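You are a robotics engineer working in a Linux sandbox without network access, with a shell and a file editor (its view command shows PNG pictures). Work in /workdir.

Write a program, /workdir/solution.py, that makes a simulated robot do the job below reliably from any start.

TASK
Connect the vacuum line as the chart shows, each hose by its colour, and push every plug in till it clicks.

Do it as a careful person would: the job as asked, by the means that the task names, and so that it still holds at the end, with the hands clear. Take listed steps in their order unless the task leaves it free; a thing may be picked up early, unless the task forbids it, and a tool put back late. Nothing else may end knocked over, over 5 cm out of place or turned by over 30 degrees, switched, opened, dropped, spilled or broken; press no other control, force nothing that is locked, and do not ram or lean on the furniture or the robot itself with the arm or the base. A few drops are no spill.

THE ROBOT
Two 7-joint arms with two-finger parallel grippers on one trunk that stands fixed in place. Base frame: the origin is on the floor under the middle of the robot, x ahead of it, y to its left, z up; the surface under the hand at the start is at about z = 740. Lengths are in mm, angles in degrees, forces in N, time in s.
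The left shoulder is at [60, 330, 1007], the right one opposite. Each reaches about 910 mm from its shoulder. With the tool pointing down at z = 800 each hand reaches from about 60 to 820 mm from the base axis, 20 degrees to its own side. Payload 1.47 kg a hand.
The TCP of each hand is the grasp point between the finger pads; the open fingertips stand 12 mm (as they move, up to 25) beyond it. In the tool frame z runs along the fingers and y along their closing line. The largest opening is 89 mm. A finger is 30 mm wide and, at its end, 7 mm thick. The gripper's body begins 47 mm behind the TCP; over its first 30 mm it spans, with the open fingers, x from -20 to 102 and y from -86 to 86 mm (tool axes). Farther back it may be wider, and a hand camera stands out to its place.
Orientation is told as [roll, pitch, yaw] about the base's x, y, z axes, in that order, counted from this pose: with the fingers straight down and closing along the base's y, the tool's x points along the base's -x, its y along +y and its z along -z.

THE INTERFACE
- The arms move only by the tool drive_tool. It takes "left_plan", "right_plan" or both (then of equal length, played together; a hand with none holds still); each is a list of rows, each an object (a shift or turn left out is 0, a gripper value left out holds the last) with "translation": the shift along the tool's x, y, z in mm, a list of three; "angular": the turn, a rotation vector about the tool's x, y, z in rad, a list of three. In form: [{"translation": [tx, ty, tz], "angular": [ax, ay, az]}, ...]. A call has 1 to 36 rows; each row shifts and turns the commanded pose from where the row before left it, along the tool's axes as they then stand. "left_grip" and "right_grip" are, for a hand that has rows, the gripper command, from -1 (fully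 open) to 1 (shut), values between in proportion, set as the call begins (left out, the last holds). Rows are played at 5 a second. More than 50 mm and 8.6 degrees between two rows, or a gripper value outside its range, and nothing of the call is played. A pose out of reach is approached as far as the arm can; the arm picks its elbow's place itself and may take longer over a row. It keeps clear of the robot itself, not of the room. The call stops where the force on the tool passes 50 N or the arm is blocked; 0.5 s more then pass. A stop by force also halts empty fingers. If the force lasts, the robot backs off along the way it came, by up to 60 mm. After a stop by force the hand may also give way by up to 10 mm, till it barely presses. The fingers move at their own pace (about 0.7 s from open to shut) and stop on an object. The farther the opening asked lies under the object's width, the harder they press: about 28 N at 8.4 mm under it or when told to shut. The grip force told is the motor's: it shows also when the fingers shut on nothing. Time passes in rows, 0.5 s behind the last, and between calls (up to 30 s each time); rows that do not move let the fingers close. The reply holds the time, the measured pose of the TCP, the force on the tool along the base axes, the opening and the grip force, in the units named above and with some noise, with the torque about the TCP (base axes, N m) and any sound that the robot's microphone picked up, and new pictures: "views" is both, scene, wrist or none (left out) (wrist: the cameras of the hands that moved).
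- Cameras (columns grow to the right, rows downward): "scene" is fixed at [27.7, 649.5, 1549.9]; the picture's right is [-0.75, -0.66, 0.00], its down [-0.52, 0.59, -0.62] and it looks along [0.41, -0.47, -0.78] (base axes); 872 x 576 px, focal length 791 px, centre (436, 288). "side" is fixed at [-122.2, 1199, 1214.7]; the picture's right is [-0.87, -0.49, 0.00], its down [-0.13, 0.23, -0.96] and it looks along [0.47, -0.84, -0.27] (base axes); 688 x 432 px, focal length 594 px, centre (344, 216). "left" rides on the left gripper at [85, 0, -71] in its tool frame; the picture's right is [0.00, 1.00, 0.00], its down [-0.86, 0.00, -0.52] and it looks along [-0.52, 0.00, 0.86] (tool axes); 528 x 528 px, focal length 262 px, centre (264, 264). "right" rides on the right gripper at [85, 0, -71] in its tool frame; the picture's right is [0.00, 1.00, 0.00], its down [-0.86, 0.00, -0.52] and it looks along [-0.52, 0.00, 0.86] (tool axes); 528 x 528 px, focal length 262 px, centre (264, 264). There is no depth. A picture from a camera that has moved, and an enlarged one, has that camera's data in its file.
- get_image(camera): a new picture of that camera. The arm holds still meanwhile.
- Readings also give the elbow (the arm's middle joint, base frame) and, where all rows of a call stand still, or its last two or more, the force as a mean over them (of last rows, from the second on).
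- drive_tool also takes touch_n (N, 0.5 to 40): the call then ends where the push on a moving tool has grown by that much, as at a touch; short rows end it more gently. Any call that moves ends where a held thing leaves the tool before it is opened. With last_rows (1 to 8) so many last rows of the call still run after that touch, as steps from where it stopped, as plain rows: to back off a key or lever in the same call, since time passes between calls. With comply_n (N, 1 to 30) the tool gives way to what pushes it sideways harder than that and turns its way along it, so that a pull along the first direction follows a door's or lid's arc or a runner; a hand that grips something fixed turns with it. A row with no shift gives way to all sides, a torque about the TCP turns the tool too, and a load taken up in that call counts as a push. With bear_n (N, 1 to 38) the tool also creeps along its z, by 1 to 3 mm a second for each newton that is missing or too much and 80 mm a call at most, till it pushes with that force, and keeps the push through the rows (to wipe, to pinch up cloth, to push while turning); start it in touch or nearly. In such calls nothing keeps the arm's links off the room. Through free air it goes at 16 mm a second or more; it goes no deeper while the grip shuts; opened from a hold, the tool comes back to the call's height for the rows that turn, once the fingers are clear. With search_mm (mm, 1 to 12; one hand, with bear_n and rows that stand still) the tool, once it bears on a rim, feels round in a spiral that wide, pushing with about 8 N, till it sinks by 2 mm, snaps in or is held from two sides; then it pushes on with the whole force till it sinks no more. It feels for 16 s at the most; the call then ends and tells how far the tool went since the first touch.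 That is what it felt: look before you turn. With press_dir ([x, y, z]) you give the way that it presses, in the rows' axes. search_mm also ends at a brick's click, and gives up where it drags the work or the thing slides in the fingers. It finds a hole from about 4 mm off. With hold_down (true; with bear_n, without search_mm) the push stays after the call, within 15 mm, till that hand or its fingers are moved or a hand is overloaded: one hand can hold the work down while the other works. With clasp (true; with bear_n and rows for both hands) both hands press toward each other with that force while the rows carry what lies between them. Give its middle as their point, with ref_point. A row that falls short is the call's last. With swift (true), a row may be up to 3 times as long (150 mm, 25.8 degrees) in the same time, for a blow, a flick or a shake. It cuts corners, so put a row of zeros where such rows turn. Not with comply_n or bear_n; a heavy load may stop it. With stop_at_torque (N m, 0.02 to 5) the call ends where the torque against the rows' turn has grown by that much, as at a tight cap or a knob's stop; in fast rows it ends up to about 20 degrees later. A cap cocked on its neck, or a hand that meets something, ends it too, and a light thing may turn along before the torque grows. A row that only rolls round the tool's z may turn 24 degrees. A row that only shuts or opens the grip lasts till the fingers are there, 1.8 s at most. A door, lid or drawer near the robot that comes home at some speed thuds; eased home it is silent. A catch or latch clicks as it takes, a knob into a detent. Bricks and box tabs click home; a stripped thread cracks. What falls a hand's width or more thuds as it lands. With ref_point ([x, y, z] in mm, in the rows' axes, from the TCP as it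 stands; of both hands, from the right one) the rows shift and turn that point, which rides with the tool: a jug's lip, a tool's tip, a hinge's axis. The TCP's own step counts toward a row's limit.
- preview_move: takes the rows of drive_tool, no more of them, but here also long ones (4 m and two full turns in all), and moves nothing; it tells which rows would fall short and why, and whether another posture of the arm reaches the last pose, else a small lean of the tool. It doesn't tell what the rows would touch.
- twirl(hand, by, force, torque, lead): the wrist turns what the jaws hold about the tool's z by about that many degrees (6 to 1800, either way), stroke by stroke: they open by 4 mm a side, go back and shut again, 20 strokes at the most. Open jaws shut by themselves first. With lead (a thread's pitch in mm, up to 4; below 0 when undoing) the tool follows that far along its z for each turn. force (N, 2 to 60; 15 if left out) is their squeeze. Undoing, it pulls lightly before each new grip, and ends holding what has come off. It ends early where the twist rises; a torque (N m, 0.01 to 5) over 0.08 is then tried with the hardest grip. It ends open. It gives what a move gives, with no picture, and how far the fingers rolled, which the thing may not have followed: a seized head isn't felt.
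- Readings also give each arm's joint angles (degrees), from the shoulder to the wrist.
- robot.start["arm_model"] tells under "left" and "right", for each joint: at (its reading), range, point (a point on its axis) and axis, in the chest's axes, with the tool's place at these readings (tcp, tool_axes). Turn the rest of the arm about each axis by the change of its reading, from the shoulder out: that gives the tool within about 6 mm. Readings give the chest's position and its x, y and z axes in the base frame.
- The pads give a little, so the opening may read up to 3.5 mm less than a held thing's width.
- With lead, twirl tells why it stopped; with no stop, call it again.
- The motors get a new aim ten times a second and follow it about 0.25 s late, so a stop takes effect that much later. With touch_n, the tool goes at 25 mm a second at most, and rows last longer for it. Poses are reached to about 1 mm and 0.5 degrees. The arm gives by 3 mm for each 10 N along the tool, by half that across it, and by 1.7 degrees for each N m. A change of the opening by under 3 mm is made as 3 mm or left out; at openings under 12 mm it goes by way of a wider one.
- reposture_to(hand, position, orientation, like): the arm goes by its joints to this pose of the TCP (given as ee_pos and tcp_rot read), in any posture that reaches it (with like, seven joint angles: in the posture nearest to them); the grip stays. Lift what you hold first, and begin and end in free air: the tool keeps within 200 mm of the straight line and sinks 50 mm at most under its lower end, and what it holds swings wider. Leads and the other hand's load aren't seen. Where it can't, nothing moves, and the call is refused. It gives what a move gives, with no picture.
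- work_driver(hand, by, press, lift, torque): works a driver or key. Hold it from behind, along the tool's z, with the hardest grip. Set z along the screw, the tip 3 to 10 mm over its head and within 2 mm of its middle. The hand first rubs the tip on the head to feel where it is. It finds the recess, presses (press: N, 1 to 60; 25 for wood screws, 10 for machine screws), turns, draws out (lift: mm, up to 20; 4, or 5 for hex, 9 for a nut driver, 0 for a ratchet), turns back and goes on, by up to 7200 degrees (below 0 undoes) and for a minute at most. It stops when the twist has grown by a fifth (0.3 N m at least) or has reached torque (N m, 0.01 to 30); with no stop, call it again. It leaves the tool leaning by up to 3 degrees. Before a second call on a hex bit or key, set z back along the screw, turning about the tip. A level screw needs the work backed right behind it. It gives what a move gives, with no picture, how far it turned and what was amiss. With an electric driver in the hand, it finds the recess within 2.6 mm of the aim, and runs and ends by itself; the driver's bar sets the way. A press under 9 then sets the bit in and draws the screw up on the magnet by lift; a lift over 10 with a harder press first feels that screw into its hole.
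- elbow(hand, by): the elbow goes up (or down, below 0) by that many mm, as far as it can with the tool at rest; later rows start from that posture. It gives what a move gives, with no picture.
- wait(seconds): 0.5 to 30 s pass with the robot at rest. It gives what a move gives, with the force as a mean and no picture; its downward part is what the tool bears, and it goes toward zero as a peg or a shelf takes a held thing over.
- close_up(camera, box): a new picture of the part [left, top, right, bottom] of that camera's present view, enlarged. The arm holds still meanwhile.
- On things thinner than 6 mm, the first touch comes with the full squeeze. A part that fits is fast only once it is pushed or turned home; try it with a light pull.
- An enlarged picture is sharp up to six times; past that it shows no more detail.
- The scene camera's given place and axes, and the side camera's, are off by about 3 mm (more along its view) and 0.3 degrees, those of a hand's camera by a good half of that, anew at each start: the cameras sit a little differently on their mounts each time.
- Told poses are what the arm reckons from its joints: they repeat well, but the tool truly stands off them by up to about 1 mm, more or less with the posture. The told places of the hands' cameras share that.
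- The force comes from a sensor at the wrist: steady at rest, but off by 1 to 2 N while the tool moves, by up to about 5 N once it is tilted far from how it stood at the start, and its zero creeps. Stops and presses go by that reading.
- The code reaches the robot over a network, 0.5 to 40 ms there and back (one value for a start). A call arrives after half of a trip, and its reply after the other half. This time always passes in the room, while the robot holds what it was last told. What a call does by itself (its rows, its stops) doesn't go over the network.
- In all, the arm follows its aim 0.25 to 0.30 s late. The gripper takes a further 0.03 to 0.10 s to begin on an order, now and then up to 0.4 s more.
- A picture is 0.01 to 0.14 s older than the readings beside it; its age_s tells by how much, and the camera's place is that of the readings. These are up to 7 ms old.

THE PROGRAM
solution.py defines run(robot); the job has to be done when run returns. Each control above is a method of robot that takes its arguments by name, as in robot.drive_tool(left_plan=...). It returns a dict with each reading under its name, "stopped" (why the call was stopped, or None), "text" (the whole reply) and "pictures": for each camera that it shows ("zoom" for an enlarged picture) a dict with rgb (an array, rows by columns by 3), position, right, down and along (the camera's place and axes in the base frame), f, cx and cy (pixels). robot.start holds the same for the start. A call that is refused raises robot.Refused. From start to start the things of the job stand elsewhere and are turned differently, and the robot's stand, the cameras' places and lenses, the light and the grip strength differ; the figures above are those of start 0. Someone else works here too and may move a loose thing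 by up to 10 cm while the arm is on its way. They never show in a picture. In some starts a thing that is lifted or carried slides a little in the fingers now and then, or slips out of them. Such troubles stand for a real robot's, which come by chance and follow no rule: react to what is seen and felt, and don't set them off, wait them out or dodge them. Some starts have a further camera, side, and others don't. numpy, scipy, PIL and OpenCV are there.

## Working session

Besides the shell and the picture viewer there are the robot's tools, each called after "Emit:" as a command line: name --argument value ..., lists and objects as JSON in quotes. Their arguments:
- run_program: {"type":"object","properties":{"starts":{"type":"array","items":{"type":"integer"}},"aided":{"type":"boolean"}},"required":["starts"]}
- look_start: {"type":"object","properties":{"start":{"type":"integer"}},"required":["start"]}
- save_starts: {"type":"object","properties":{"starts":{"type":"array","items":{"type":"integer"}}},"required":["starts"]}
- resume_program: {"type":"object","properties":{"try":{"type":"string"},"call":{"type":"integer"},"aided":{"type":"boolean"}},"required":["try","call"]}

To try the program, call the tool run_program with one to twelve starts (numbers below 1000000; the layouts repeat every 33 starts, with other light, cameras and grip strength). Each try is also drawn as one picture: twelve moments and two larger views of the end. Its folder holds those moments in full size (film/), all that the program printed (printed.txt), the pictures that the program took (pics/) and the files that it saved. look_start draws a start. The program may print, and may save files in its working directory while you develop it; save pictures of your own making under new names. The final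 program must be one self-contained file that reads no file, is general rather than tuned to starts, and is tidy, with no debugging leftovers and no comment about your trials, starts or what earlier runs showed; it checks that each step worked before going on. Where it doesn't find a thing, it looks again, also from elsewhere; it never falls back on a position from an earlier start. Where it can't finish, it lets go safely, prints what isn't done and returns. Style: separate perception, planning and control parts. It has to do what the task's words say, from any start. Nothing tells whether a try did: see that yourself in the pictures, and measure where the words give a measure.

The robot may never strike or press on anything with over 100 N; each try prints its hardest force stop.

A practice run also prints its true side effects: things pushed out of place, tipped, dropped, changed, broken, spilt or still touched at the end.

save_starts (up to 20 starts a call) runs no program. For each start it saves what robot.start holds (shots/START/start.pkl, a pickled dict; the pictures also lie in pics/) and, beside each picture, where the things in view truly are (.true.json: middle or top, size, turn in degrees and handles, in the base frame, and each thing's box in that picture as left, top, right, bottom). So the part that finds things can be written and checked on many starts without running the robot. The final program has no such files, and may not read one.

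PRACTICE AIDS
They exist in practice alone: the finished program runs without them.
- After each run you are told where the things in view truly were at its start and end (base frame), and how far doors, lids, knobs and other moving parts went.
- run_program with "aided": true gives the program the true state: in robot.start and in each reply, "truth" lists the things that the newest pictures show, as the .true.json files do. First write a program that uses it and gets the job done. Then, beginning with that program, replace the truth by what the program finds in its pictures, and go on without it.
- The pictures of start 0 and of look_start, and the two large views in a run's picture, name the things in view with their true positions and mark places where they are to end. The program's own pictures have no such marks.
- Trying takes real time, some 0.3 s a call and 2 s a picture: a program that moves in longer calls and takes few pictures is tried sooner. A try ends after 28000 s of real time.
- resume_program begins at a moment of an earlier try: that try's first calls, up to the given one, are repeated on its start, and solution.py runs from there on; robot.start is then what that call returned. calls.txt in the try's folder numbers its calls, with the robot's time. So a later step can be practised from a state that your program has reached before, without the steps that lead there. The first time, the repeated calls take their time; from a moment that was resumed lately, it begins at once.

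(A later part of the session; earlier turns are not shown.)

```bash
cd /workdir && cat src/70_control.py src/80_job.py
```

```text
# ======================================================================================
# Control
# ======================================================================================

class Link:
    """The robot with its newest readings and a count of the sounds heard."""

    def __init__(self, robot):
        self.robot = robot
        self.readings = dict(robot.start)
        self.sounds = Counter()

    def call(self, control, **arguments):
        reply = getattr(self.robot, control)(**arguments)
        self.readings.update(reply)
        for line in reply["text"].splitlines():
            if line.startswith("heard"):
                self.sounds.update(sound for sound in ("snap", "click", "pop") if sound in line)
        return reply


class Arm:
    """One arm with its gripper and camera."""

    def __init__(self, link, hand):
        self.link = link
        self.hand = hand
        start = link.robot.start
        chest = Pose(np.array(start["chest position"], float), np.array(start["chest axes"], float).T)
        self.kinematics = Kinematics(start["arm_model"][hand], chest)
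        self.side = np.sign(self.kinematics.shoulder[1])
        self.camera_offset = np.zeros(3)
        self.lens = self.look()
        self.mount = self.pose.inverse() @ self.lens.camera

    def reading(self, name):
        return np.array(self.link.readings[f"{self.hand}_{name}"], float)

    @property
    def pose(self):
        turn = Rotation.from_euler("xyz", self.reading("tcp_rot"), degrees=True).as_matrix()
        return Pose(self.reading("ee_pos"), turn @ FINGERS_DOWN)

    @property
    def opening(self):
        return float(self.reading("gripper_width"))

    @property
    def force(self):
        return self.reading("wrist_force")

    def look(self):
        return View(self.link.call("get_image", camera=self.hand)["pictures"][self.hand], self.camera_offset)

    def zoom(self, pixel, width):
        """An enlarged view of the square about a pixel."""
        size = self.lens.rgb.shape[0]
        half = int(np.clip(width, size / 6, size) / 2)
        middle = np.clip(np.round(pixel), half, size - half).astype(int)
        reply = self.link.call("close_up", camera=self.hand, box=np.r_[middle - half, middle + half].tolist())
        return View(reply["pictures"]["zoom"], self.camera_offset)

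    def look_at(self, point, width):
        """An enlarged view that spans `width` at the point."""
        local = self.lens.camera.apply((self.pose @ self.mount).local(point))
        return self.zoom(self.lens.project(local), width * self.lens.scale(local))

    def look_closely(self):
        """Two enlarged views that cover all that the fingers leave free."""
        size = self.lens.rgb.shape[0]
        return [self.zoom((column, 0), 0.6 * size) for column in (0, size)]

    def play(self, rows, opening=None, **options):
        if opening is not None:
            options[f"{self.hand}_grip"] = float(np.clip(1 - 2 * opening / FULL_OPENING, -1, 1))
        return self.link.call("drive_tool", **{f"{self.hand}_plan": rows}, **options)

    def move(self, *targets, step=40.0, **options):
        """Go straight from pose to pose, by at most `step` a row."""
        rows, pose = [], self.pose
        for target in targets:
            shift = target.place - pose.place
            turn = Rotation.from_matrix(pose.axes.T @ target.axes).as_rotvec()
            count = int(max(np.linalg.norm(shift) / step, np.degrees(np.linalg.norm(turn)) / 7)) + 1
            for row in range(count):
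                axes = pose.axes @ Rotation.from_rotvec(turn * row / count).as_matrix()
                rows.append({"translation": (shift @ axes / count).tolist(), "angular": (turn / count).tolist()})
            pose = target
        for first in range(0, len(rows), 36):
            reply = self.play(rows[first:first + 36], **options)
            if reply["stopped"]:
                break
        return reply

    def is_at(self, target, distance=4.0, angle=3.0):
        turn = Rotation.from_matrix(self.pose.axes.T @ target.axes).magnitude()
        return np.linalg.norm(self.pose.place - target.place) < distance and np.degrees(turn) < angle

    def grip(self, opening):
        return self.play([{}], opening)

    def reposture(self, target, joints):
        """Go by the joints to a pose in free air; False if the arm can't."""
        if joints is None:
            return False
        if self.is_at(target) and abs(self.reading("joint angles") - joints).max() < 15:
            return True
        orientation = Rotation.from_matrix(target.axes @ FINGERS_DOWN).as_euler("xyz", degrees=True)
        try:
            self.link.call("reposture_to", hand=self.hand, position=target.place.tolist(),
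                           orientation=orientation.tolist(), like=joints.tolist())
        except self.link.robot.Refused:
            return False
        return self.is_at(target)


class GiveUp(Exception):
    """The job can't go on."""


class Setback(Exception):
    """A step didn't work; the hand is empty again and the job goes on with a new look."""


class Job:
    def __init__(self, robot):
        self.link = Link(robot)
        self.arms = {hand: Arm(self.link, hand) for hand in ("left", "right")}
        self.bench = None
        self.wiring = ()
        self.seated = set()
        self.setbacks = Counter()

    # ---- getting to know the place

    def survey(self):
        """Find the sockets, from several places if need be. Returns the views that show them."""
        arms = sorted(self.arms.values(), key=lambda arm: arm.side * arm.pose.place[1])
        earlier = {arm: [arm.lens] for arm in arms}
        for ahead, aside in ((400, 200), (520, 230), (330, 260), (620, 200)):
            views = []
            for arm in arms:
                place = np.array([ahead, aside * arm.side, NOMINAL_BENCH + WATCH_HEIGHT + 20])
                arm.reposture(*relaxed_pose(arm.kinematics, place, 0, 20))
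            for arm in arms:
                earlier[arm].append(View(self.link.call("get_image", camera=arm.hand)["pictures"][arm.hand]))
                offset = camera_offset(earlier[arm], arm.pose, arm.opening)
                if offset is not None:
                    arm.camera_offset = offset
                size = arm.lens.rgb.shape[0]
                views += [arm.zoom((column, 0.44 * size), 0.53 * size) for column in (0, size)]
            rough = find_bench(views)
            self.bench = rough and find_bench(views, rough.yaw)
            if self.bench and len(self.bench.sockets) == SOCKET_COUNT:
                return views
        raise GiveUp("the sockets were not all found")

    def read_wiring(self):
        for hand, place, lean in (("left", (-40, 40, 340), 40), ("right", (-40, -40, 340), 40),
                                  ("left", (-80, 200, 300), 50), ("right", (-80, -200, 300), 50)):
            arm = self.arms[hand]
            self.make_way(arm, [self.bench.pose.apply(place)])
            arm.reposture(*relaxed_pose(arm.kinematics, self.bench.pose.apply(place), self.bench.yaw, lean))
            diagram = find_diagram(arm.look())
            for shift in (2, 0, -2) if diagram else ():
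                middles, size = diagram
                view = arm.zoom(middles.mean(0) + [shift * size, 0], 12 * size)
                enlarged = find_diagram(view)
                self.wiring = enlarged and read_chart(view, *enlarged)
                if self.wiring:
                    return
        raise GiveUp("the chart could not be read")

    def touch_bench(self, views):
        """Feel the bench's height at a bare spot and place the sockets anew with it."""
        plans = self.overview()
        depth = bench_depth(plans)
        arm, plan = self.arms["left"], plans[0]
        bare = np.minimum(ndimage.distance_transform_edt(plan.labels == BARE), 70)
        away = np.linalg.norm((plan.places - self.bench.pose.local(arm.pose.place)[:2]) * [4, 1], axis=2)
        spot = self.bench.pose.apply([*plan.places.reshape(-1, 2)[(bare - away / 8).argmax()], 0])
        above, joints = relaxed_pose(arm.kinematics, spot + HOVER_HEIGHT * UP, self.bench.yaw, LEANS[0])
        self.make_way(arm, [spot])
        arm.reposture(above, joints)
        height = self.descend(arm, grasp_pose(spot, yaw_of(-above.axes[:, 0]), LEANS[0], self.bench.top), 26, doubt=15)
        self.withdraw(arm)
        if height is None:
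            raise GiveUp("the bench top was not felt")
        self.bench = find_bench(views, self.bench.yaw, self.bench.top + height + TIP_CLEARANCE)
        self.bench.depth = depth

    # ---- looking

    def watch(self, arm, aside=230.0):
        place = self.bench.pose.apply([-165, arm.side * aside, WATCH_HEIGHT])
        return arm.reposture(*relaxed_pose(arm.kinematics, place, self.bench.yaw))

    def make_way(self, arm, places):
        """Put the other hand well aside of the places where this one is to work."""
        other = next(other for other in self.arms.values() if other is not arm)
        self.watch(other, np.clip(330 + max(other.side * self.bench.pose.local(places)[:, 1]), 230, 500))

    def overview(self, aside=230.0, closely=False):
        for arm in sorted(self.arms.values(), key=lambda arm: arm.side * self.bench.pose.local(arm.pose.place)[1]):
            self.watch(arm, aside)
        return [Map(view, self.bench) for arm in self.arms.values()
                for view in (arm.look_closely() if closely else [arm.look()])]

    def empty_sockets(self, colour):
        return [socket for socket, wanted in enumerate(self.wiring) if wanted == colour and socket not in self.seated]

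    def find_loose_plugs(self):
        """The plugs that are still to go in. If some don't show clearly, look again from elsewhere."""
        sightings = {colour: [] for colour in set(self.wiring) if self.empty_sockets(colour)}
        for aside, closely in ((230, False), (170, True), (330, True)):
            plans = self.overview(aside, closely)
            plugs = []
            for colour, seen in sightings.items():
                seen += [plug for plan in plans for plug in find_plugs(plan, colour)]
                plugs += distinct(seen)[:len(self.empty_sockets(colour))]
            clear = [plug for plug in plugs if plug.score > CLEAR_PLUG]
            if len(clear) + len(self.seated) == SOCKET_COUNT:
                break
        return clear or plugs

    def look_down(self, arm, plug):
        """The plug as the hand over it sees it now."""
        view = arm.zoom((arm.lens.centre[0], 0), 0.57 * arm.lens.rgb.shape[0])
        for seen in find_plugs(Map(view, self.bench), plug.colour):
            if np.linalg.norm(seen.along(-BODY_LENGTH / 2) - plug.along(-BODY_LENGTH / 2)) < 25:
                return Access(seen, self.wiring, self.seated)
        raise Setback("the plug is no longer where it was seen")

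    # ---- moving

    def on_bench(self, place, height=BODY_RADIUS):
        return self.bench.pose.apply([*place, height])

    def hover(self, leans, start, start_yaw, goal, goal_yaw):
        """Bring the hand that suits this carry over its start (in the bench's frame). Returns the route."""
        bench = self.bench
        start = self.on_bench(start)
        for route in plan_routes({hand: arm.kinematics for hand, arm in self.arms.items()}, bench, leans,
                                 start, start_yaw + bench.yaw, goal, goal_yaw + bench.yaw):
            arm = self.arms[route.hand]
            self.make_way(arm, [start, goal, route.hover.place])
            if arm.reposture(route.hover, route.joints):
                return route
        raise Setback("no hand reaches the plug")

    def descend(self, arm, grasp, opening, doubt=4.0):
        """Lower the fingers till they touch. Returns how far over the grasp pose that is, or None."""
        arm.move(grasp.moved(150 * UP), grasp.moved(110 * UP), opening=opening)
        if not arm.is_at(grasp.moved(110 * UP)):
            return None
        for height, step in ((doubt + 2, 5), (-doubt - TIP_CLEARANCE, 1.5)):
            if arm.move(grasp.moved(height * UP), step=step, touch_n=3)["stopped"]:
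                return arm.pose.place[2] - grasp.place[2]
        return None

    def withdraw(self, arm):
        """Let go, rise out from between the hoses and open wide."""
        arm.grip(max(arm.opening + 8, 14) if arm.reading("finger_force") > 5 else arm.opening)
        low = arm.pose
        height = low.place[2] - self.bench.top
        if height < 100:
            arm.move(low.moved((115 - height) * UP - 4 * heading(self.bench.yaw)), step=15)
        back = np.clip(self.bench.pose.local(low.place)[0] + 100, 0, None)
        arm.move(low.moved((HOVER_HEIGHT + 20 - height) * UP - back * heading(self.bench.yaw)))
        arm.grip(FULL_OPENING)

    def take(self, arm, hold, lean, slack):
        """Close the fingers on a hold, if they come down to within `slack` of the bench."""
        grasp = grasp_pose(self.on_bench(hold.place), hold.yaw + self.bench.yaw, lean, self.bench.top)
        height = self.descend(arm, grasp, hold.opening)
        if height is None or height + TIP_CLEARANCE > slack:
            raise Setback("the fingers did not get down to the bench")
        arm.grip(0)
        if not hold.width - 5 < arm.opening < hold.width + slack:
            raise Setback("the fingers closed on something else")

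    def pull_free(self, arm, access, step):
        """Draw a plug along the bench to where it lies free and no hose will come to cover it."""
        others = [socket for socket in range(SOCKET_COUNT) if socket not in self.seated and socket != step.socket]

        def shadow(place):
            return step.aside * max((shadow_of(self.bench.row, self.wiring, other, place) for other in others), default=0)

        behind = arm.pose.moved(-60 * heading(access.plug.yaw + self.bench.yaw))
        if np.linalg.norm(access.plug.plan.eye[:2] - access.plug.place) < 100:
            arm.move(behind)
            access = self.look_down(arm, access.plug)
        pull = access.best_pull(shadow)
        if pull is None:
            raise Setback("there is no place to take the hose")
        hold, shift = pull
        route = self.hover(hold.leans, hold.place, hold.yaw, self.on_bench(hold.place + shift), hold.yaw)
        arm = self.arms[route.hand]
        self.take(arm, hold, route.lean, 8)
        start = arm.pose
        end = start.moved(self.bench.pose.axes @ [*shift, 0])
        arm.move(start.moved(4 * UP), end.moved(4 * UP), end.moved(2 * UP), step=5, touch_n=6)

    def connect(self, step):
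        """Put one plug in, or draw it free if it can't be taken for that."""
        bench, plug = self.bench, step.plug
        socket, inward = bench.sockets[step.socket], heading(bench.yaw)
        place = plug.along(-PUSH_HOLDS[0])
        leans = safe_leans(plug.along(-PUSH_HOLDS[1]), plug.yaw, bench.row[sorted(self.seated)]) or LEANS
        route = self.hover(leans, place, plug.yaw, socket - PUSH_HOLDS[0] * inward, 0)
        arm = self.arms[route.hand]
        access = self.look_down(arm, plug)
        hold = access.push_hold()
        if step.aside or hold is None:
            return self.pull_free(arm, access, step)
        lean = next((lean for lean in hold.leans if lean >= route.lean), hold.leans[-1])
        self.take(arm, hold, lean, 3)
        taken = arm.pose
        self.check_held(arm, plug.colour, hold, lean)

        stand = grasp_pose(socket - (hold.back + PIN_LENGTH + STAND_OFF) * inward, bench.yaw, lean, bench.top)
        stand.place[2] = taken.place[2] + SOCKET_HEIGHT - BODY_RADIUS
        out = taken.moved(3 * UP - access.way_out() * heading(hold.yaw + bench.yaw))
        high = out.moved((CARRY_HEIGHT - 3) * UP - max(0.0, (out.place - stand.place) @ inward) * inward)
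        path = [taken.moved(3 * UP), out, high, stand.moved((high.place[2] - stand.place[2]) * UP), stand]
        for passed, pose in enumerate(path[1:], 1):
            reply = arm.move(pose, step=5, touch_n=7)
            if reply["stopped"] or abs(arm.opening - hold.width) > 3:
                break
        else:
            passed = len(path)
            if self.check_held(arm, plug.colour, hold, lean) and self.push_in(arm, step.socket, stand):
                self.seated.add(step.socket)
                return None
        if abs(arm.opening - hold.width) < 3:
            arm.move(*path[passed - 1::-1], step=5, touch_n=7)
        raise Setback("the plug did not get into its socket")

    def check_held(self, arm, colour, hold, lean):
        self.view = arm.look_at(arm.pose.apply([-15, 0, 17]), 85)
        return True

    def push_in(self, arm, socket, stand):
        """Aim at the socket's ring and push till the plug clicks."""
        inward = heading(self.bench.yaw)
        guess = self.bench.sockets[socket]
        ring, share = fit_ring(self.view, guess, self.bench.yaw, 0.5, (4, 2, 1, 0.5))
        ring = self.view.on_plane(self.view.project(ring), guess, UP)
        if share > 0.4 and np.linalg.norm(ring - guess) < 7:
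            stand = stand.moved(ring - guess)
        self.aimed = (ring - guess, share)
        arm.move(stand.moved((STAND_OFF - 3) * inward), step=3, touch_n=5)
        clicks = self.link.sounds["snap"] + self.link.sounds["click"]
        arm.play([{}] * 10, bear_n=38, press_dir=(inward @ arm.pose.axes).tolist(), search_mm=6)
        return self.link.sounds["snap"] + self.link.sounds["click"] > clicks

    def clear_hands(self):
        for arm in self.arms.values():
            if self.bench and (arm.pose.place[2] < self.bench.top + HOVER_HEIGHT - 30 or arm.opening < FULL_OPENING - 10):
                self.withdraw(arm)

    def run(self):
        views = self.survey()
        self.read_wiring()
        self.touch_bench(views)
        for _ in range(24):
            if len(self.seated) == SOCKET_COUNT:
                break
            plugs = self.find_loose_plugs()
            if not plugs:
                raise GiveUp("a plug was not found")
            step = next_step(plugs, self.wiring, self.seated, self.setbacks)
            try:
                self.connect(step)
                self.setbacks[step.socket] += 0.3
            except Setback:
                self.setbacks[step.socket] += 1
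            self.clear_hands()
        self.overview(closely=True)


def run(robot):
    job = Job(robot)
    try:
        job.run()
    except GiveUp as reason:
        print("Stopped:", reason)
    job.clear_hands()
    print("not in:", sorted(set(range(SOCKET_COUNT)) - job.seated))
```

```bash
cd /workdir && cat src/25_chart.py; cat dev/hooks.py dev/hooks2.py; cat dev/sum.py dev/det.sh dev/data.py dev/t_held.py; ls dev runs
```

```text
def find_diagram(view):
    """The pixels of the chart's red, green and blue boxes and a box's size; None if they don't show."""
    rgb = smooth(view.rgb, 1)
    blobs = []
    for channel in range(3):
        mask = (rgb[..., channel] > 1.25 * np.delete(rgb, channel, 2).max(2) + 8).astype(np.uint8)
        _, _, stats, middles = cv2.connectedComponentsWithStats(cv2.morphologyEx(mask, cv2.MORPH_OPEN, np.ones((11, 11))))
        blobs.append([(middle, np.sqrt(area)) for (_, _, width, height, area), middle in zip(stats[1:], middles[1:])
                      if area > 0.4 * max(width, height) ** 2])
    rows = []
    for boxes in product(*blobs):
        middles, sizes = (np.array(part) for part in zip(*boxes))
        length, bend = np.linalg.svd(middles - middles.mean(0))[1] / sizes.mean()
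        if length < 8:
            rows.append((bend + np.ptp(sizes) / sizes.mean(), middles, sizes.mean()))
    flaw, middles, size = min(rows, key=lambda row: row[0], default=(np.inf, None, None))
    return (middles, size) if flaw < 0.5 else None


def lines_crossed(line, size):
    """The colour of each mark along a scan line, None for one that is no drawn hose. A box is `size` long."""
    ratios = line / (ndimage.percentile_filter(line, 72, (2 * size, 1)) + 0.1)
    inked = ndimage.binary_closing(abs(ratios - 1).max(1) > 0.06, np.ones(size // 10))
    colours = []
    for (run,) in ndimage.find_objects(ndimage.label(inked)[0]):
        ink = ratios[(run.start + run.stop) // 2]
        if not 0.1 * size < run.stop - run.start < 0.4 * size:
            colours.append(None)
        elif np.ptp(ink) > 0.2:
            colours.append((RED, GREEN, BLUE)[ink.argmax()])
        else:
            colours.append(BLACK if ink.mean() < 0.45 else WHITE if ink.mean() > 0.85 else None)
    return colours


def read_chart(view, middles, size):
    """The colours of the hoses where they leave the chart's row of boxes, from left to right; or None."""
    middle = middles.mean(0)
    rightward, downward = np.linalg.svd(middles - middle)[2]
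    rightward = rightward * -np.sign((view.rays(middle + rightward) - view.rays(middle))[1])
    downward = downward * -np.sign((view.rays(middle + downward) - view.rays(middle))[2])
    steps = np.arange(-10, 10, 0.02)
    rgb = smooth(view.rgb, 0.6)
    votes = Counter()
    for drop, slant in product(np.arange(0.6, 1.2, 0.05), (-0.02, 0.0, 0.02)):
        pixels = middle + size * (steps[:, None] * (rightward + slant * downward) + drop * downward)
        line = np.column_stack([sample(rgb[..., channel], pixels) for channel in range(3)])
        colours = lines_crossed(line, 50)
        readings = [tuple(colours[first:first + SOCKET_COUNT]) for first in range(len(colours))]
        votes.update(reading for reading in readings
                     if all(reading.count(colour) == 2 for colour in range(len(COLOURS))))
    return next((reading for reading, count in votes.items() if count >= max(3, 0.7 * sum(votes.values()))), None)


# ---------------- development hooks (not part of the final program)
import pickle as _pickle, time as _time, inspect as _inspect
np.set_printoptions(precision=1, suppress=True, linewidth=220)
_T0=_time.time(); META=[]; NCALL=[0]
def log(*a): print(*a, file=open('log.txt','a'))
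_call=Link.call
def _logged(self, control, **kw):
    who='/'.join(f.function for f in _inspect.stack(0)[1:7][::-1] if f.function not in ('play','move','look','look_at','zoom','look_closely','grip','_w','<listcomp>','<genexpr>','<dictcomp>'))[-40:]
    try: r=_call(self, control, **kw)
    except self.robot.Refused as e:
        log('   REFUSED',control,who,str(e)[:300]); raise
    NCALL[0]+=1
    R=self.readings
    if control in('get_image','close_up'):
        h=kw['camera']
        META.append(dict(n=NCALL[0],who=who,kw=kw,truth=r.get('truth'),time=R['time'],note=dict(NOTE),**{k:R.get(f'{h}_{k}') for k in('ee_pos','tcp_rot','gripper_width')}))
        _pickle.dump(META,open('meta.pkl','wb'))
        log(f'   #{NCALL[0]} pic{len(META)-1}',h,who)
    else:
        h=kw.get('hand') or ('left' if 'left_plan' in kw else 'right')
        ex=[l[:150] for l in r['text'].split('\n') if not l.startswith(('left_','right_','chest','time','left joints','right joints'))]
        log(f'   #{NCALL[0]} t={R["time"]}',control[:3],h[0],who.split('/')[-1],np.array(R[h+'_ee_pos']),np.array(R[h+'_tcp_rot']),'F',np.array(R[h+'_wrist_force']),'w',R[h+'_gripper_width'],R[h+'_finger_force'],'q',np.round(R[h+'_joint angles']).astype(int),'e',np.round(R[h+'_elbow']).astype(int),*ex)
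    return r
Link.call=_logged
NOTE={}
# step-level logging
def _tp(truth):
    out=[]
    for t in truth or []:
        if 'plug' in t['name']:
            y=wrap(t['yaw']+90); y=y if abs(y)<100 else wrap(y+180)
            out.append((COLOURS.index(t['name'].split()[0]),np.array(t['centre'])+12*heading(y),y,t['tilt']))
    return out
def _near(job,c,p):
    l=[x for x in _tp(job.link.readings.get('truth')) if x[0]==c]
    return min(l,key=lambda x:np.linalg.norm(x[1]-p)) if l else None
def _wrap(cls,name,after=None,before=None):
    f=getattr(cls,name)
    def _w(*a,**k):
        if before: before(*a,**k)
        try: r=f(*a,**k)
        except Setback as e:
            if name=='connect': log('SETBACK',e)
            raise
        if after: after(r,*a,**k)
        return r
    setattr(cls,name,_w)
def _bench(r,j,*a):
    b=j.bench; NOTE['bench']=(b.sockets.copy(),b.yaw,b.top,b.depth)
    for h,x in j.arms.items(): NOTE['off_'+h]=x.camera_offset
    t=_tp(j.link.robot.start.get('truth'))
    log('BENCH',b.pose.place,round(b.yaw,1),b.depth,'true top',t and np.median([x[1][2] for x in t])-8.3,[x.camera_offset for x in j.arms.values()])
_wrap(Job,'survey',_bench); _wrap(Job,'touch_bench',_bench)
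_rw=Job.read_wiring
def _rw2(j):
    try: _rw(j); log('WIRING',j.wiring==(0,0,1,3,1,2,3,4,2,4),'pics',sum('read_wiring' in m['who'] for m in META))
    except GiveUp: log('WIRING FAILED'); j.wiring=(0,0,1,3,1,2,3,4,2,4)
Job.read_wiring=_rw2
_wrap(Job,'find_loose_plugs',lambda r,j:log('LOOSE',len(r),'of',10-len(j.seated),'min score',round(min([p.score for p in r],default=0),2)),lambda j:NOTE.update(seated=set(j.seated)))
def _st(j,s):
    NOTE.update(colour=s.plug.colour,socket=s.socket,step=NOTE.get('step',-1)+1,plug=(s.plug.place,s.plug.yaw)); log(f'STEP {NOTE["step"]} #{NCALL[0]}',COLOURS[s.plug.colour],s.plug.place.round(),round(s.plug.yaw),'->',s.socket,'ASIDE'*s.aside)
_wrap(Job,'connect',lambda r,j,s:NOTE.update(seated=set(j.seated)),_st)
_wrap(Job,'hover',lambda r,*a:log('ROUTE',r.hand,r.lean,round(r.cost)))
def _ld(r,j,arm,plug):
    p=j.on_bench(r.plug.place); q=_near(j,plug.colour,p); h=r.push_hold()
    log('SEEN',round(r.plug.score,2),q and ((p-q[1])@frame(q[2]),round(r.plug.yaw+j.bench.yaw-q[2]),q[3]),'hold',h and (h.back,round(float(h.room),1),h.leans[0]),'out',r.way_out())
_wrap(Job,'look_down',_ld)
_wrap(Access,'best_pull',lambda r,*a:log('PULL',r and (r[0].back,r[0].place.round(),round(r[0].yaw),round(float(r[0].room),1),r[1].round())))
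def _ch(r,j,arm,colour,hold,lean):
    q=_near(j,colour,arm.pose.place); P=arm.pose@grasp_pose(np.array([-hold.back,0,0]),0,lean,-BODY_RADIUS-TIP_CLEARANCE).inverse()
    log('HELD',r,q and (P.local(q[1]),q[3]),arm.opening)
_wrap(Job,'check_held',_ch,lambda j,arm,c,hold,lean:NOTE.update(back=hold.back,lean=lean))
def _pi(r,j,arm,socket,stand):
    log('PUSH',r,'aim',j.aimed[0]@j.bench.pose.axes,round(j.aimed[1],2),'went',(arm.pose.place-stand.place-j.aimed[0])@j.bench.pose.axes,'pitch',round(arm.reading('tcp_rot')[1]+NOTE['lean']))
_wrap(Job,'push_in',_pi)
_run=run
def run(robot):
    try: _run(robot)
    except Exception:
        import traceback; log(traceback.format_exc()); print(traceback.format_exc()[-600:])
    log('END real',round(_time.time()-_T0))
import sys,re,glob
# one line per step
for d in sys.argv[1:]:
    print('==',d); line=''
    for l in open(f'/workdir/runs/{d}/log.txt'):
        if l.startswith('   #'):
            m=re.search(r'heard: (\w+)',l)
            if m and m.group(1)!='snap': line+=' !'+m.group(1)
            continue
        l=re.sub(r'array|np\.float64|[(),\']','',l.strip()); l=re.sub(r'\.(?=[ \]])','',l); l=re.sub(r' +',' ',l).replace('[ ','[').replace(' ]',']')
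        if l.startswith('LOOSE'):
            print(line); line=''; w=l.split()
            if w[1]==w[3] and float(w[-1])>1: continue
        if l.startswith(('BENCH','WIRING True')): continue
        for a,b in(('STEP ',''),('ROUTE left','L'),('ROUTE right','R'),('SEEN','S'),('HELD True','H'),('SETBACK','XX')): l=l.replace(a,b)
        line+=' '+l[:70]
    print(line)
#!/bin/bash
# det.sh run from to : compact call log
awk -v a=$2 -v b=$3 '/^   #/{n=substr($1,2)+0} n>=a&&n<=b' /workdir/runs/$1/log.txt | grep -v ' pic[0-9]' | sed -E 's/ +/ /g; s/\[ /[/g; s/ \]/]/g; s/; the commanded pose is now the measured one//; s/\((left|right) hand\)//; s/the force on the tool changed by as much as was asked.*/TOUCH/; s/the (left|right) tool went since the first touch/went/; s/ e \[[^]]*\]//' | cut -c1-${4:-230}
from lib import *
def runpics(run):
    M=pickle.load(open(f'/workdir/runs/{run}/meta.pkl','rb')); F=[f for f in pics(run) if not os.path.basename(f).startswith('000_')]
    F.sort(key=lambda f:int(os.path.basename(f).split('_')[0]))
    for m,f in zip(M,F): m['file']=f
    return M
def view_of(m): return View(load(m['file']),m['note'].get('off_'+m['kw']['camera'],np.zeros(3)))
def true_plugs(truth):
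    out=[]
    for t in truth or []:
        if 'plug' in t['name']:
            y=wrap(t['yaw']+90); y=y if abs(y)<100 else wrap(y+180)
            out.append((t['name'].split()[0],np.array(t['centre'])+12*heading(y),y,t['tilt']))
    return out
from data import *
def tool(m): return Pose(np.array(m['ee_pos'],float),Rotation.from_euler('xyz',m['tcp_rot'],degrees=True).as_matrix()@FINGERS_DOWN)
if __name__=='__main__':
  for run in sys.argv[1:]:
    E=[]
    for m in [m for m in runpics(run) if 'check_held' in m['who']][:24]:
        v=view_of(m); n=m['note']; ex=tool(m)@grasp_pose(np.array([-n['back'],0,0]),0,n['lean'],-BODY_RADIUS).inverse()
        t=time.time(); P,sc=fit_held_plug(v,ex); t=time.time()-t
        q=min([x for x in true_plugs(m['truth']) if x[0]==COLOURS[n['colour']]],key=lambda x:np.linalg.norm(x[1]-ex.place))
        E.append([n['colour'],sc,*(ex.local(P.place)-ex.local(q[1])),np.degrees(np.arcsin(P.axes[2,0]))-(q[3]-90),q[3]-90])
    E=np.array(E); print(run,round(t,2),E[:,1:].mean(0),E[:,1:].std(0),E[:,1].min(),abs(E[:,2:]).max(0))
dev:
build.sh
collect.py
common.py
data.py
det.sh
explib.py
hooks.py
hooks2.py
kin0.py
lay.py
lib.py
mont.py
ortho0.py
rings0.py
rows.pkl
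rows0.py
stats.py
sum.py
t_det.py
t_held.py
v.py

runs:
003_start0
004_start0
005_start0
005_start13
005_start135
005_start16
005_start21
005_start259
005_start29
005_start30
005_start372
005_start486
005_start5
005_start9
006_start0
007_start0
007_start5
008_start0
008_start5
009_start0
009_start5
```

```bash
cd /workdir && python3 dev/sum.py 009 | cut -c1-220 | head -60; ls runs/009_start0 runs/009_start0/pics | head -30
```

```text
== 009
runs/009_start0:
calls.txt
film
film.png
log.txt
meta.pkl
pics
printed.txt
solution.py

runs/009_start0/pics:
000_left.json
000_left.png
000_right.json
000_right.png
000_scene.json
000_scene.png
000_side.json
000_side.png
001_left.json
001_left.png
002_right.json
002_right.png
006_right.json
006_right.png
007_zoom.json
007_zoom.png
008_zoom.json
008_zoom.png
009_left.jsonTraceback (most recent call last):
  File "/workdir/dev/sum.py", line 5, in <module>
    for l in open(f'/workdir/runs/{d}/log.txt'):
             ~~~~^^^^^^^^^^^^^^^^^^^^^^^^^^^^^^
FileNotFoundError: [Errno 2] No such file or directory: '/workdir/runs/009/log.txt'
```

```bash
cd /workdir && python3 dev/sum.py 009_start0 009_start5 | cut -c1-260; head -c 1500 runs/009_start0/calls.txt
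```

```text
== 009_start0

 0 #29 white [-40 231] 0 -> 2 L 8 10 S 1.8 [-0.7 0.9 1.1] 0 90 hold 20.0 40.0 8 out 0.0 H [0.4 -0.2 -1] 90 16.8 H [0 0.4 -1.8] 90 16.8 PUSH True aim [-4.3 1 0] 0.78 went [39.3 -0.3 -0.2] pitch 10
 1 #50 black [-52 301] 14 -> 1 L 8 8 S 1.8 [-1.2 -0.3 1.1] 0 90 hold 20.0 51.1 8 out 0.0 H [1.8 0.1 -1.2] 90 16.4 H [1.4 -0.3 -1.7] 90 16.4 PUSH True aim [-4.7 1.7 0] 0.72 went [38.9 -0.4 0.1] pitch 11
 2 #71 black [-78 415] 24 -> 0 L 8 16 S 1.8 [-0.4 0.1 1.1] 0 90 hold 20.0 60.0 8 out 0.0 H [-0.1 0.3 -1.7] 90 16.8 H [-0.1 -0.6 -1.9] 90 16.8 PUSH True aim [-5 2.4 0] 0.74 went [40.3 1 0.2] pitch 10
 3 #92 white [-41 116] 0 -> 4 R 8 7 S 1.8 [1.5 0.9 1.1] 0 90 hold 20.0 48.0 8 out 0.0 H [-2.5 0 -1.4] 90 16.4 H [-1.5 -0.4 -1.6] 90 16.4 PUSH True aim [-4.3 0.3 0] 0.89 went [39.5 0.8 0.6] pitch 9
 4 #115 red [-33 -63] -11 -> 3 L 8 5 S 1.8 [0.1 0.8 1.1] 0 90 hold 20.0 39.0 8 out 0.0 H [1.9 -0.3 -1.4] 90 16.8 H [1.7 -0.6 -2] 90 16.4 PUSH True aim [-4.3 -0.5 0] 0.8 went [38.7 -0.1 -0.2] pitch 11
 5 #138 blue [-76 -375] 20 -> 9 R 8 19 S 1.8 [0.4 0.6 1.1] 0 90 hold 20.0 62.0 8 out 0.0 H [0.3 0.2 -1.2] 90 16.8 H [-0.6 0 -1.8] 90 16.4 PUSH True aim [-4.7 -1.4 0] 0.78 went [38.4 0 0.1] pitch 10
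 6 #159 green [-134 11] 2 -> 5 L 8 2 S 1.8 [-0.3 0.5 1.1] 0 90 hold 20.0 7.6 8 out 0.0 H [0.7 0.1 -1.3] 90 16.4 H [-0 0.4 -1.3] 90 16.4 PUSH True aim [-4.8 0.5 0] 0.8 went [39.2 -1 -0.1] pitch 10
 7 #182 blue [-100 -232] 32 -> 7 ASIDE L 8 5 S 1.8 [0.5 -0.3 1.1] 0 90 hold 20.0 74.7 8 out 0.0 S 1.77 [1.7 -0.3 1.1] 1 90 hold 20.0 67.9 8 out 0.0 PULL 24.0 [-119 -246] 33 71.3 [-27 -54] L 8 6
 8 #201 blue [-111 -237] 38 -> 7 ASIDE L 8 6 S 1.8 [-0.2 1.1 1.1] 0 90 hold 20.0 85.7 8 out 0.0 S 1.77 [1.2 0.7 1.1] 1 90 hold 20.0 76.5 8 out 0.0 PULL 24.0 [-130 -253] 39 80.7 [-28 -39] L 8 5
 9 #220 green [-65 -88] 13 -> 8 R 8 5 S 1.58 [1 -0.7 1.1] 1 90 hold None out 0.0 S 1.57 [1.4 0.3 1.1] 1 90 hold None out 0.0 PULL 68.0 [-132 -102] 9 7.0 [-55 -24] L 8 1
 10 #240 red [-138 -178] -78 -> 6 R 8 5 S 1.75 [1.3 0.8 0.1] 1 83 hold None out 0.0 S 1.64 [0.8 1.3 0.1] 1 83 hold None out 0.0 PULL 88.0 [-161 -93] -74 6.4 [-24 85] R 8 2
 11 #260 red [-159 -92] -73 -> 6 R 8 5 S 1.8 [1.3 0.7 -1.9] 1 89 hold None out 21.0 S 1.8 [2.6 2.3 -1.9] 2 89 hold None out 25.0 PULL 44.0 [-171 -54] -70 7.0 [-13 38] R 8 1
 12 #280 red [-165 -54] -64 -> 6 R 8 5 S 1.8 [0.1 1.6 1.1] 0 87 hold 20.0 23.4 8 out 0.0 H [-0.3 0.4 -1.5] 87 16.8 H [-0.2 -0.3 -0.9] 87 16.8 PUSH False aim [-4.4 0.5 0] 0.81 went [27.8 -1.1 0.8] pitch 2 XX the plug did not get into its socket
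 LOOSE 2 of 3 min score 1.75 13 #316 green [-72 -162] -22 -> 8 R 8 3 S 1.8 [1 0.3 1.1] 1 90 hold 20.0 54.3 8 out 0.0 H [-1.3 0.3 -1.6] 90 16.4 H [-1.1 -0.4 -1.6] 90 16.4 PUSH True aim [-4.7 -2.5 0] 0.75 went [39.1 0.3 0.3] pitch 9
 LOOSE 1 of 2 min score 1.8 14 #350 blue [-131 -242] 46 -> 7 L 8 5 S 1.8 [-0.8 0.3 1.1] 0 90 hold 20.0 16.2 8 out 12.0 H [1.1 -0.4 -1.2] 90 16.8 H [1.3 0.1 -1.2] 90 16.8 PUSH True aim [-4.6 -0.7 0] 0.74 went [37.9 -0.9 -0.3] pitch 10
 LOOSE 1 of 1 min score 0.81 15 #385 red [12 -80] -5 -> 6 R 8 3 S 1.45 [3.1 -1 -30.9] 0 89 hold None out 27.0 S 1.35 [8.9 -0.2 -30.9] 1 89 hold None out 33.0 PULL 72.0 [-69 -81] -13 16.2 [-48 -1] R 8 2
 16 #404 red [-26 -106] -40 -> 6 R 8 3 S 1.61 [1.7 0.7 -0.9] 1 76 hold None out 0.0 S 1.44 [3.5 1 -0.9] 2 76 hold None out 5.0 PULL 40.0 [-59 -88] -26 19.8 [-18 9] R 8 2
 17 #424 red [-44 -98] -40 -> 6 R 8 4 S 1.6 [1.9 0.4 -0.9] 1 75 hold 20.0 19.6 8 out 0.0 H [-2.9 0.6 0.8] 75 16.8 H [-2.9 -0 0.8] 75 16.4 PUSH False aim [-5 -0.9 0] 0.84 went [27 0.5 3.7] pitch 2 XX the plug did not get into its socket
 18 #448 red [-46 -98] -42 -> 6 R 8 3 S 1.63 [2 0.6 -1.9] 2 74 hold 20.0 19.0 8 out 0.0 H [-1.8 -0 1.2] 74 16.4 H [-2.2 0.5 1.2] 74 16.4 PUSH False aim [-3.6 -0.5 0] 0.84 went [24.8 0.5 3.9] pitch 2 XX the plug did not get into its socket
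 19 #472 red [-47 -99] -42 -> 6 R 8 3 S 1.61 [1.1 0.2 -0.9] 2 75 hold 20.0 18.2 8 out 0.0 H [-1 -0.3 1.7] 75 16.8 H [-1.6 0.1 1.3] 75 16.4 PUSH False aim [-3.5 -0.4 0] 0.86 went [23.8 0.1 4.5] pitch 2 XX the plug did not get into its socket
 20 #496 red [-48 -98] -42 -> 6 R 8 3 S 1.6 [2.2 -0 -1.9] 1 74 hold 20.0 19.0 8 out 0.0 H [-2.2 0.5 1.8] 75 16.8 H [-1.7 0.3 1.5] 75 16.4 PUSH False aim [-3 -0.7 0] 0.9 went [24.4 0.1 4.2] pitch 2 XX the plug did not get into its socket
 21 #520 red [-49 -99] -44 -> 6 R 8 3 S 1.63 [2.1 0.8 -1.9] 1 75 hold 20.0 19.0 8 out 0.0 H [-2.4 -0.2 1.9] 74 16.8 H [-2.2 -0.1 1.2] 75 16.4 PUSH False aim [-4.4 -0.6 0] 0.84 went [25.5 0.1 4.2] pitch 2 XX the plug did not get into its socket
 22 #544 red [-50 -99] -44 -> 6 R 8 3 S 1.6 [2.1 0.9 -1.9] 2 74 hold 20.0 19.0 8 out 0.0 H [-2.5 -0.1 1.8] 74 16.4 H [-1.5 0.1 0.8] 75 16.8 PUSH False aim [-4.2 -0.6 0] 0.85 went [25.2 0.3 4.5] pitch 2 XX the plug did not get into its socket
 23 #568 red [-49 -98] -43 -> 6 R 8 3 S 1.63 [2.6 0.2 -1.9] 1 74 hold 20.0 18.0 8 out 0.0 H [-3 0.2 1.8] 74 16.4 H [-2.8 -0.2 1.7] 74 16.4 PUSH False aim [-4.6 -0.6 0] 0.94 went [25.9 0.6 4.2] pitch 2 XX the plug did not get into its socket END real 1078
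== 009_start5

 0 #29 green [-96 -184] 21 -> 8 R 8 50 S 1.78 [-0.1 0.5 1.9] 1 90 hold 20.0 45.0 8 out 0.0 H [1.1 0.5 -2] 90 16.7 H [1.2 0.6 -1.6] 90 16.7 PUSH False aim [-0.7 -2.5 0] 0.45 went [28.1 -0.7 -0.1] pitch 0 XX the plug did not get into its socket
 LOOSE 9 of 10 min score 1.59 1 #63 black [-102 291] 0 -> 0 L 8 25 S 1.8 [-0.6 -0.8 1.9] -1 90 hold 20.0 89.0 8 out 0.0 H [0.7 -0 -1.7] 90 16.7 H [1.3 -0.1 -1.8] 90 16.7 PUSH True aim [-1.6 2.6 0] 0.52 went [39.4 0 -0.1] pitch 10
 LOOSE 8 of 9 min score 1.58 2 #97 black [-104 167] -42 -> 1 L 8 33 S 1.8 [-1.1 -0.2 1.9] 0 90 hold 20.0 32.8 8 out 0.0 H [1.2 0 -2.1] 90 16.4 H [1.5 0.1 -2] 90 16.7 PUSH False aim [-1.5 3.4 0] 0.52 went [29.7 -0.3 1.6] pitch 3 XX the plug did not get into its
 LOOSE 8 of 9 min score 1.59 3 #133 blue [-103 -423] -31 -> 9 R 8 36 S 1.77 [-0.3 -0 1.9] 1 90 hold 20.0 73.1 8 out 0.0 H [1.1 0.6 -1.8] 90 16.7 H [1.2 -0.5 -2.1] 90 16.4 PUSH True aim [-1.2 -4.7 0] 0.22 went [36.6 -0.6 0.5] pitch 5
 LOOSE 7 of 8 min score 1.5 4 #167 white [-100 13] 4 -> 4 L 18 18 S 1.78 [-0.6 -1 1.9] 0 90 hold 20.0 18.2 8 out 0.0 H [0.1 0.5 -1.8] 90 16.4 H [-0.5 -0.4 -1.1] 90 16.4 PUSH True aim [-3.4 0.2 0] 0.48 went [39.8 -1 0.8] pitch 6
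 LOOSE 6 of 7 min score 1.5 5 #201 red [-48 55] -11 -> 3 L 8 12 S 1.77 [-0.5 -0.3 1.9] 1 90 hold 20.0 34.0 8 out 0.0 H [0.7 -0.3 -1.6] 90 16.7 H [0.5 0.4 -0.9] 90 16.7 PUSH False aim [-1.9 1.5 0] 0.5 went [34.2 0.9 1.6] pitch 8 XX the plug did not get into its
 LOOSE 6 of 7 min score 1.56 6 #237 blue [-17 -303] -9 -> 7 R 13 19 S 1.77 [0.6 -0 1.9] -1 90 hold 20.0 21.0 8 out 13.0 H [-0.6 -0.1 -1.7] 90 16.7 H [-0.7 -0.3 -1.3] 90 16.7 PUSH False aim [-2 -1.9 0] 0.46 went [30.6 -0.9 -0.9] pitch -1 XX the plug did not get
 LOOSE 5 of 7 min score 1.61 7 #272 black [-101 170] -42 -> 1 L 8 33 S 1.77 [-0.9 0.3 1.9] 0 90 hold 28.0 4.4 8 out 0.0 H [0.4 -0.3 -2] 90 16.7 H [0.5 -0.6 -1.6] 90 16.7 PUSH True aim [-1.3 3.3 0] 0.64 went [38.8 -0.1 0.7] pitch 11
 LOOSE 4 of 6 min score 1.61 8 #306 white [-112 155] 34 -> 2 L 8 15 S 1.8 [-0.2 0.2 1.9] 0 90 hold 20.0 46.5 8 out 0.0 H [-0.1 -0.5 -1.8] 90 16.4 H [-0.4 -0.1 -2] 90 16.4 PUSH True aim [-2.2 2.6 0] 0.62 went [41.1 -0.7 0] pitch 11
 LOOSE 3 of 5 min score 1.52 9 #340 red [-25 56] -24 -> 3 L 8 35 S 1.77 [-0.6 0.3 1.9] 1 90 hold 20.0 24.0 8 out 6.0 H [0.7 -0 -1.9] 90 16.7 H [0.9 0.1 -1.2] 90 16.7 PUSH False aim [-1.4 1.6 0] 0.52 went [32.8 -1.1 1.8] pitch 6 XX the plug did not get into its
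 LOOSE 3 of 5 min score 1.49 10 #376 red [-24 58] -22 -> 3 L 8 32 S 1.77 [0.2 -0.3 1.9] 1 89 hold 20.0 25.0 8 out 6.0 H [0.7 -0.2 -1.8] 90 16.7 H [0.6 -0.2 -1.3] 90 16.7 PUSH False aim [-1.9 1.5 0] 0.57 went [33.3 0.6 1.8] pitch 7 XX the plug did not get into 
 LOOSE 3 of 5 min score 1.51 11 #412 red [-69 -76] -30 -> 6 ASIDE R 18 21 S 1.74 [0.7 0.1 1.9] 2 90 hold None out 0.0 PULL 32.0 [-94 -60] -30 5.0 [-66 -18] R 8 7
 LOOSE 3 of 5 min score 1.51 12 #442 green [-86 -100] 27 -> 5 L 23 24 S 1.66 [0.2 -0 1.9] 1 90 hold None out 0.0 PULL 12.0 [-97 -106] 26 7.2 [-36 -32] L 18 18 XX the fingers did not get down to the bench
 LOOSE 3 of 5 min score 1.53 13 #467 red [-135 -96] -42 -> 6 R 18 21 S 1.8 [-0 -0.2 1.9] 0 90 hold 20.0 21.8 8 out 15.0 H [-0.2 -0.3 -2.2] 90 16.4 H [-0.3 -0.4 -1.6] 90 16.7 PUSH True aim [-3.3 -1.3 0] 0.42 went [39.3 1.1 1] pitch 5
 LOOSE 2 of 4 min score 1.55 14 #502 green [-86 -100] 27 -> 5 L 23 24 S 1.62 [1.9 -1.5 1.9] 0 90 hold None out 20.0 PULL 36.0 [-116 -117] 26 4.4 [-43 -21] L 13 13 XX the fingers did not get down to the bench
 LOOSE 2 of 4 min score 1.56 15 #527 red [-24 62] 6 -> 3 L 8 13 S 1.64 [0.2 -1.5 0.9] 1 86 hold 20.0 29.0 8 out 6.0 H [-0.8 -0.2 -0.9] 87 16.7 H [-0.5 -0.2 -0.6] 87 16.7 PUSH False aim [-1.6 1.6 0] 0.64 went [30.6 -0.7 0.6] pitch 3 XX the plug did not get into
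 LOOSE 1 of 4 min score 1.72 16 #563 green [-86 -101] 26 -> 5 L 23 24 S 1.64 [1.2 -0.6 1.9] 0 90 hold 24.0 7.0 8 out 15.0 H [-2 -0.1 -1.7] 90 16.7 H [-1.4 0.3 -1.4] 90 16.7 PUSH False aim [-5.6 -0.4 0] 0.49 went [36.3 -1 1.4] pitch 2 XX the plug did not get in
 LOOSE 4 of 4 min score 0.68 17 #599 blue [18 -131] 5 -> 7 R 13 24 S 0.85 [14.5 0.9 -29.1] 0 91 hold None out 36.0 PULL 68.0 [-52 -139] 11 25.8 [-27 -40] R 8 25
 LOOSE 4 of 4 min score 0.66 18 #627 green [19 -248] 1 -> 8 R 8 23 S 1.13 [8.7 1.4 -29.1] 1 93 hold 28.0 5.0 8 out 36.0 H [-7.9 -0.3 29.1] 93 16.4 XX the plug did not get into its socket
 LOOSE 4 of 4 min score 0.65 19 #656 blue [22 -134] 2 -> 7 R 13 22 S 0.82 [15.7 -0.6 -31.1] 0 88 hold None out 36.0 PULL 68.0 [-51 -143] 14 23.0 [-25 -41] R 8 30
 LOOSE 4 of 4 min score 0.68 20 #684 blue [19 -152] 22 -> 7 R 13 63 XX the plug is no longer where it was seen
 LOOSE 4 of 4 min score 0.63 21 #702 green [18 -240] -2 -> 8 R 8 19 S 1.1 [8.8 -0.7 -29.1] 0 93 hold None out 36.0 PULL 32.0 [-22 -246] -2 9.0 [-20 1] R 8 14
 LOOSE 4 of 4 min score 0.67 22 #730 green [15 -251] -1 -> 8 R 8 20 S 1.15 [10.1 0.2 -29.1] -1 93 hold 28.0 5.0 8 out 36.0 H [-10.5 0.5 29.2] 93 16.1 XX the plug did not get into its socket
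 LOOSE 4 of 4 min score 0.66 23 #759 blue [19 -152] 22 -> 7 R 13 63 XX the plug is no longer where it was seen END real 1288
1 0.1 s get_image
2 0.1 s get_image
3 2.3 s reposture_to
4 9.1 s reposture_to
5 9.1 s get_image
6 9.2 s close_up
7 9.2 s close_up
8 9.2 s get_image
9 9.2 s close_up
10 9.2 s close_up
11 11.4 s reposture_to
12 12.7 s reposture_to
13 12.7 s get_image
14 12.7 s close_up
15 14.4 s reposture_to
16 15.4 s reposture_to
17 15.4 s get_image
18 15.5 s get_image
19 16.8 s reposture_to
20 18.2 s drive_tool
21 22.5 s drive_tool
22 25.6 s drive_tool
23 26.3 s drive_tool
24 28.0 s drive_tool
25 29.4 s drive_tool
26 30.5 s drive_tool
27 31.7 s reposture_to
28 31.7 s get_image
29 31.9 s get_image
30 38.2 s reposture_to
31 38.2 s close_up
32 39.9 s drive_tool
33 44.6 s drive_tool
34 46.8 s drive_tool
35 47.7 s drive_tool
36 47.7 s close_up
37 48.5 s drive_tool
38 51.2 s drive_tool
39 52.7 s drive_tool
40 54.3 s drive_tool
41 54.3 s close_up
42 55.2 s drive_tool
43 63.3 s drive_tool
44 64.3 s drive_tool
45 65.6 s drive_tool
46 66.9 s drive_tool
47 68.3 s drive_tool
48 72.0 s reposture_to
49 72.0 s get_image
50 72.1 s get_image
51 77.5 s reposture_to
52 77.5 s close_up
53 79.0 s drive_tool
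54 83.8 s drive_tool
55 85.6 s drive_tool
56 86.8 s drive_tool
57 86.8 s close_up
58 87.5 s drive_tool
59 90.2 s drive_tool
60 92.6 s drive_tool
61 94.1 s drive_tool
62 94.1 s close_up
63 95.1 s drive_tool
64 101.6 s drive_tool
65 102.5 s drive_tool
66 103.9 s drive_tool
67 105.2 s drive_tool
68 106.5 s drive_tool
69 110.0 s reposture_to
70 110.0 s get_image
71 110.0 s get_image
72 119.3 s reposture_to
73 119.
```

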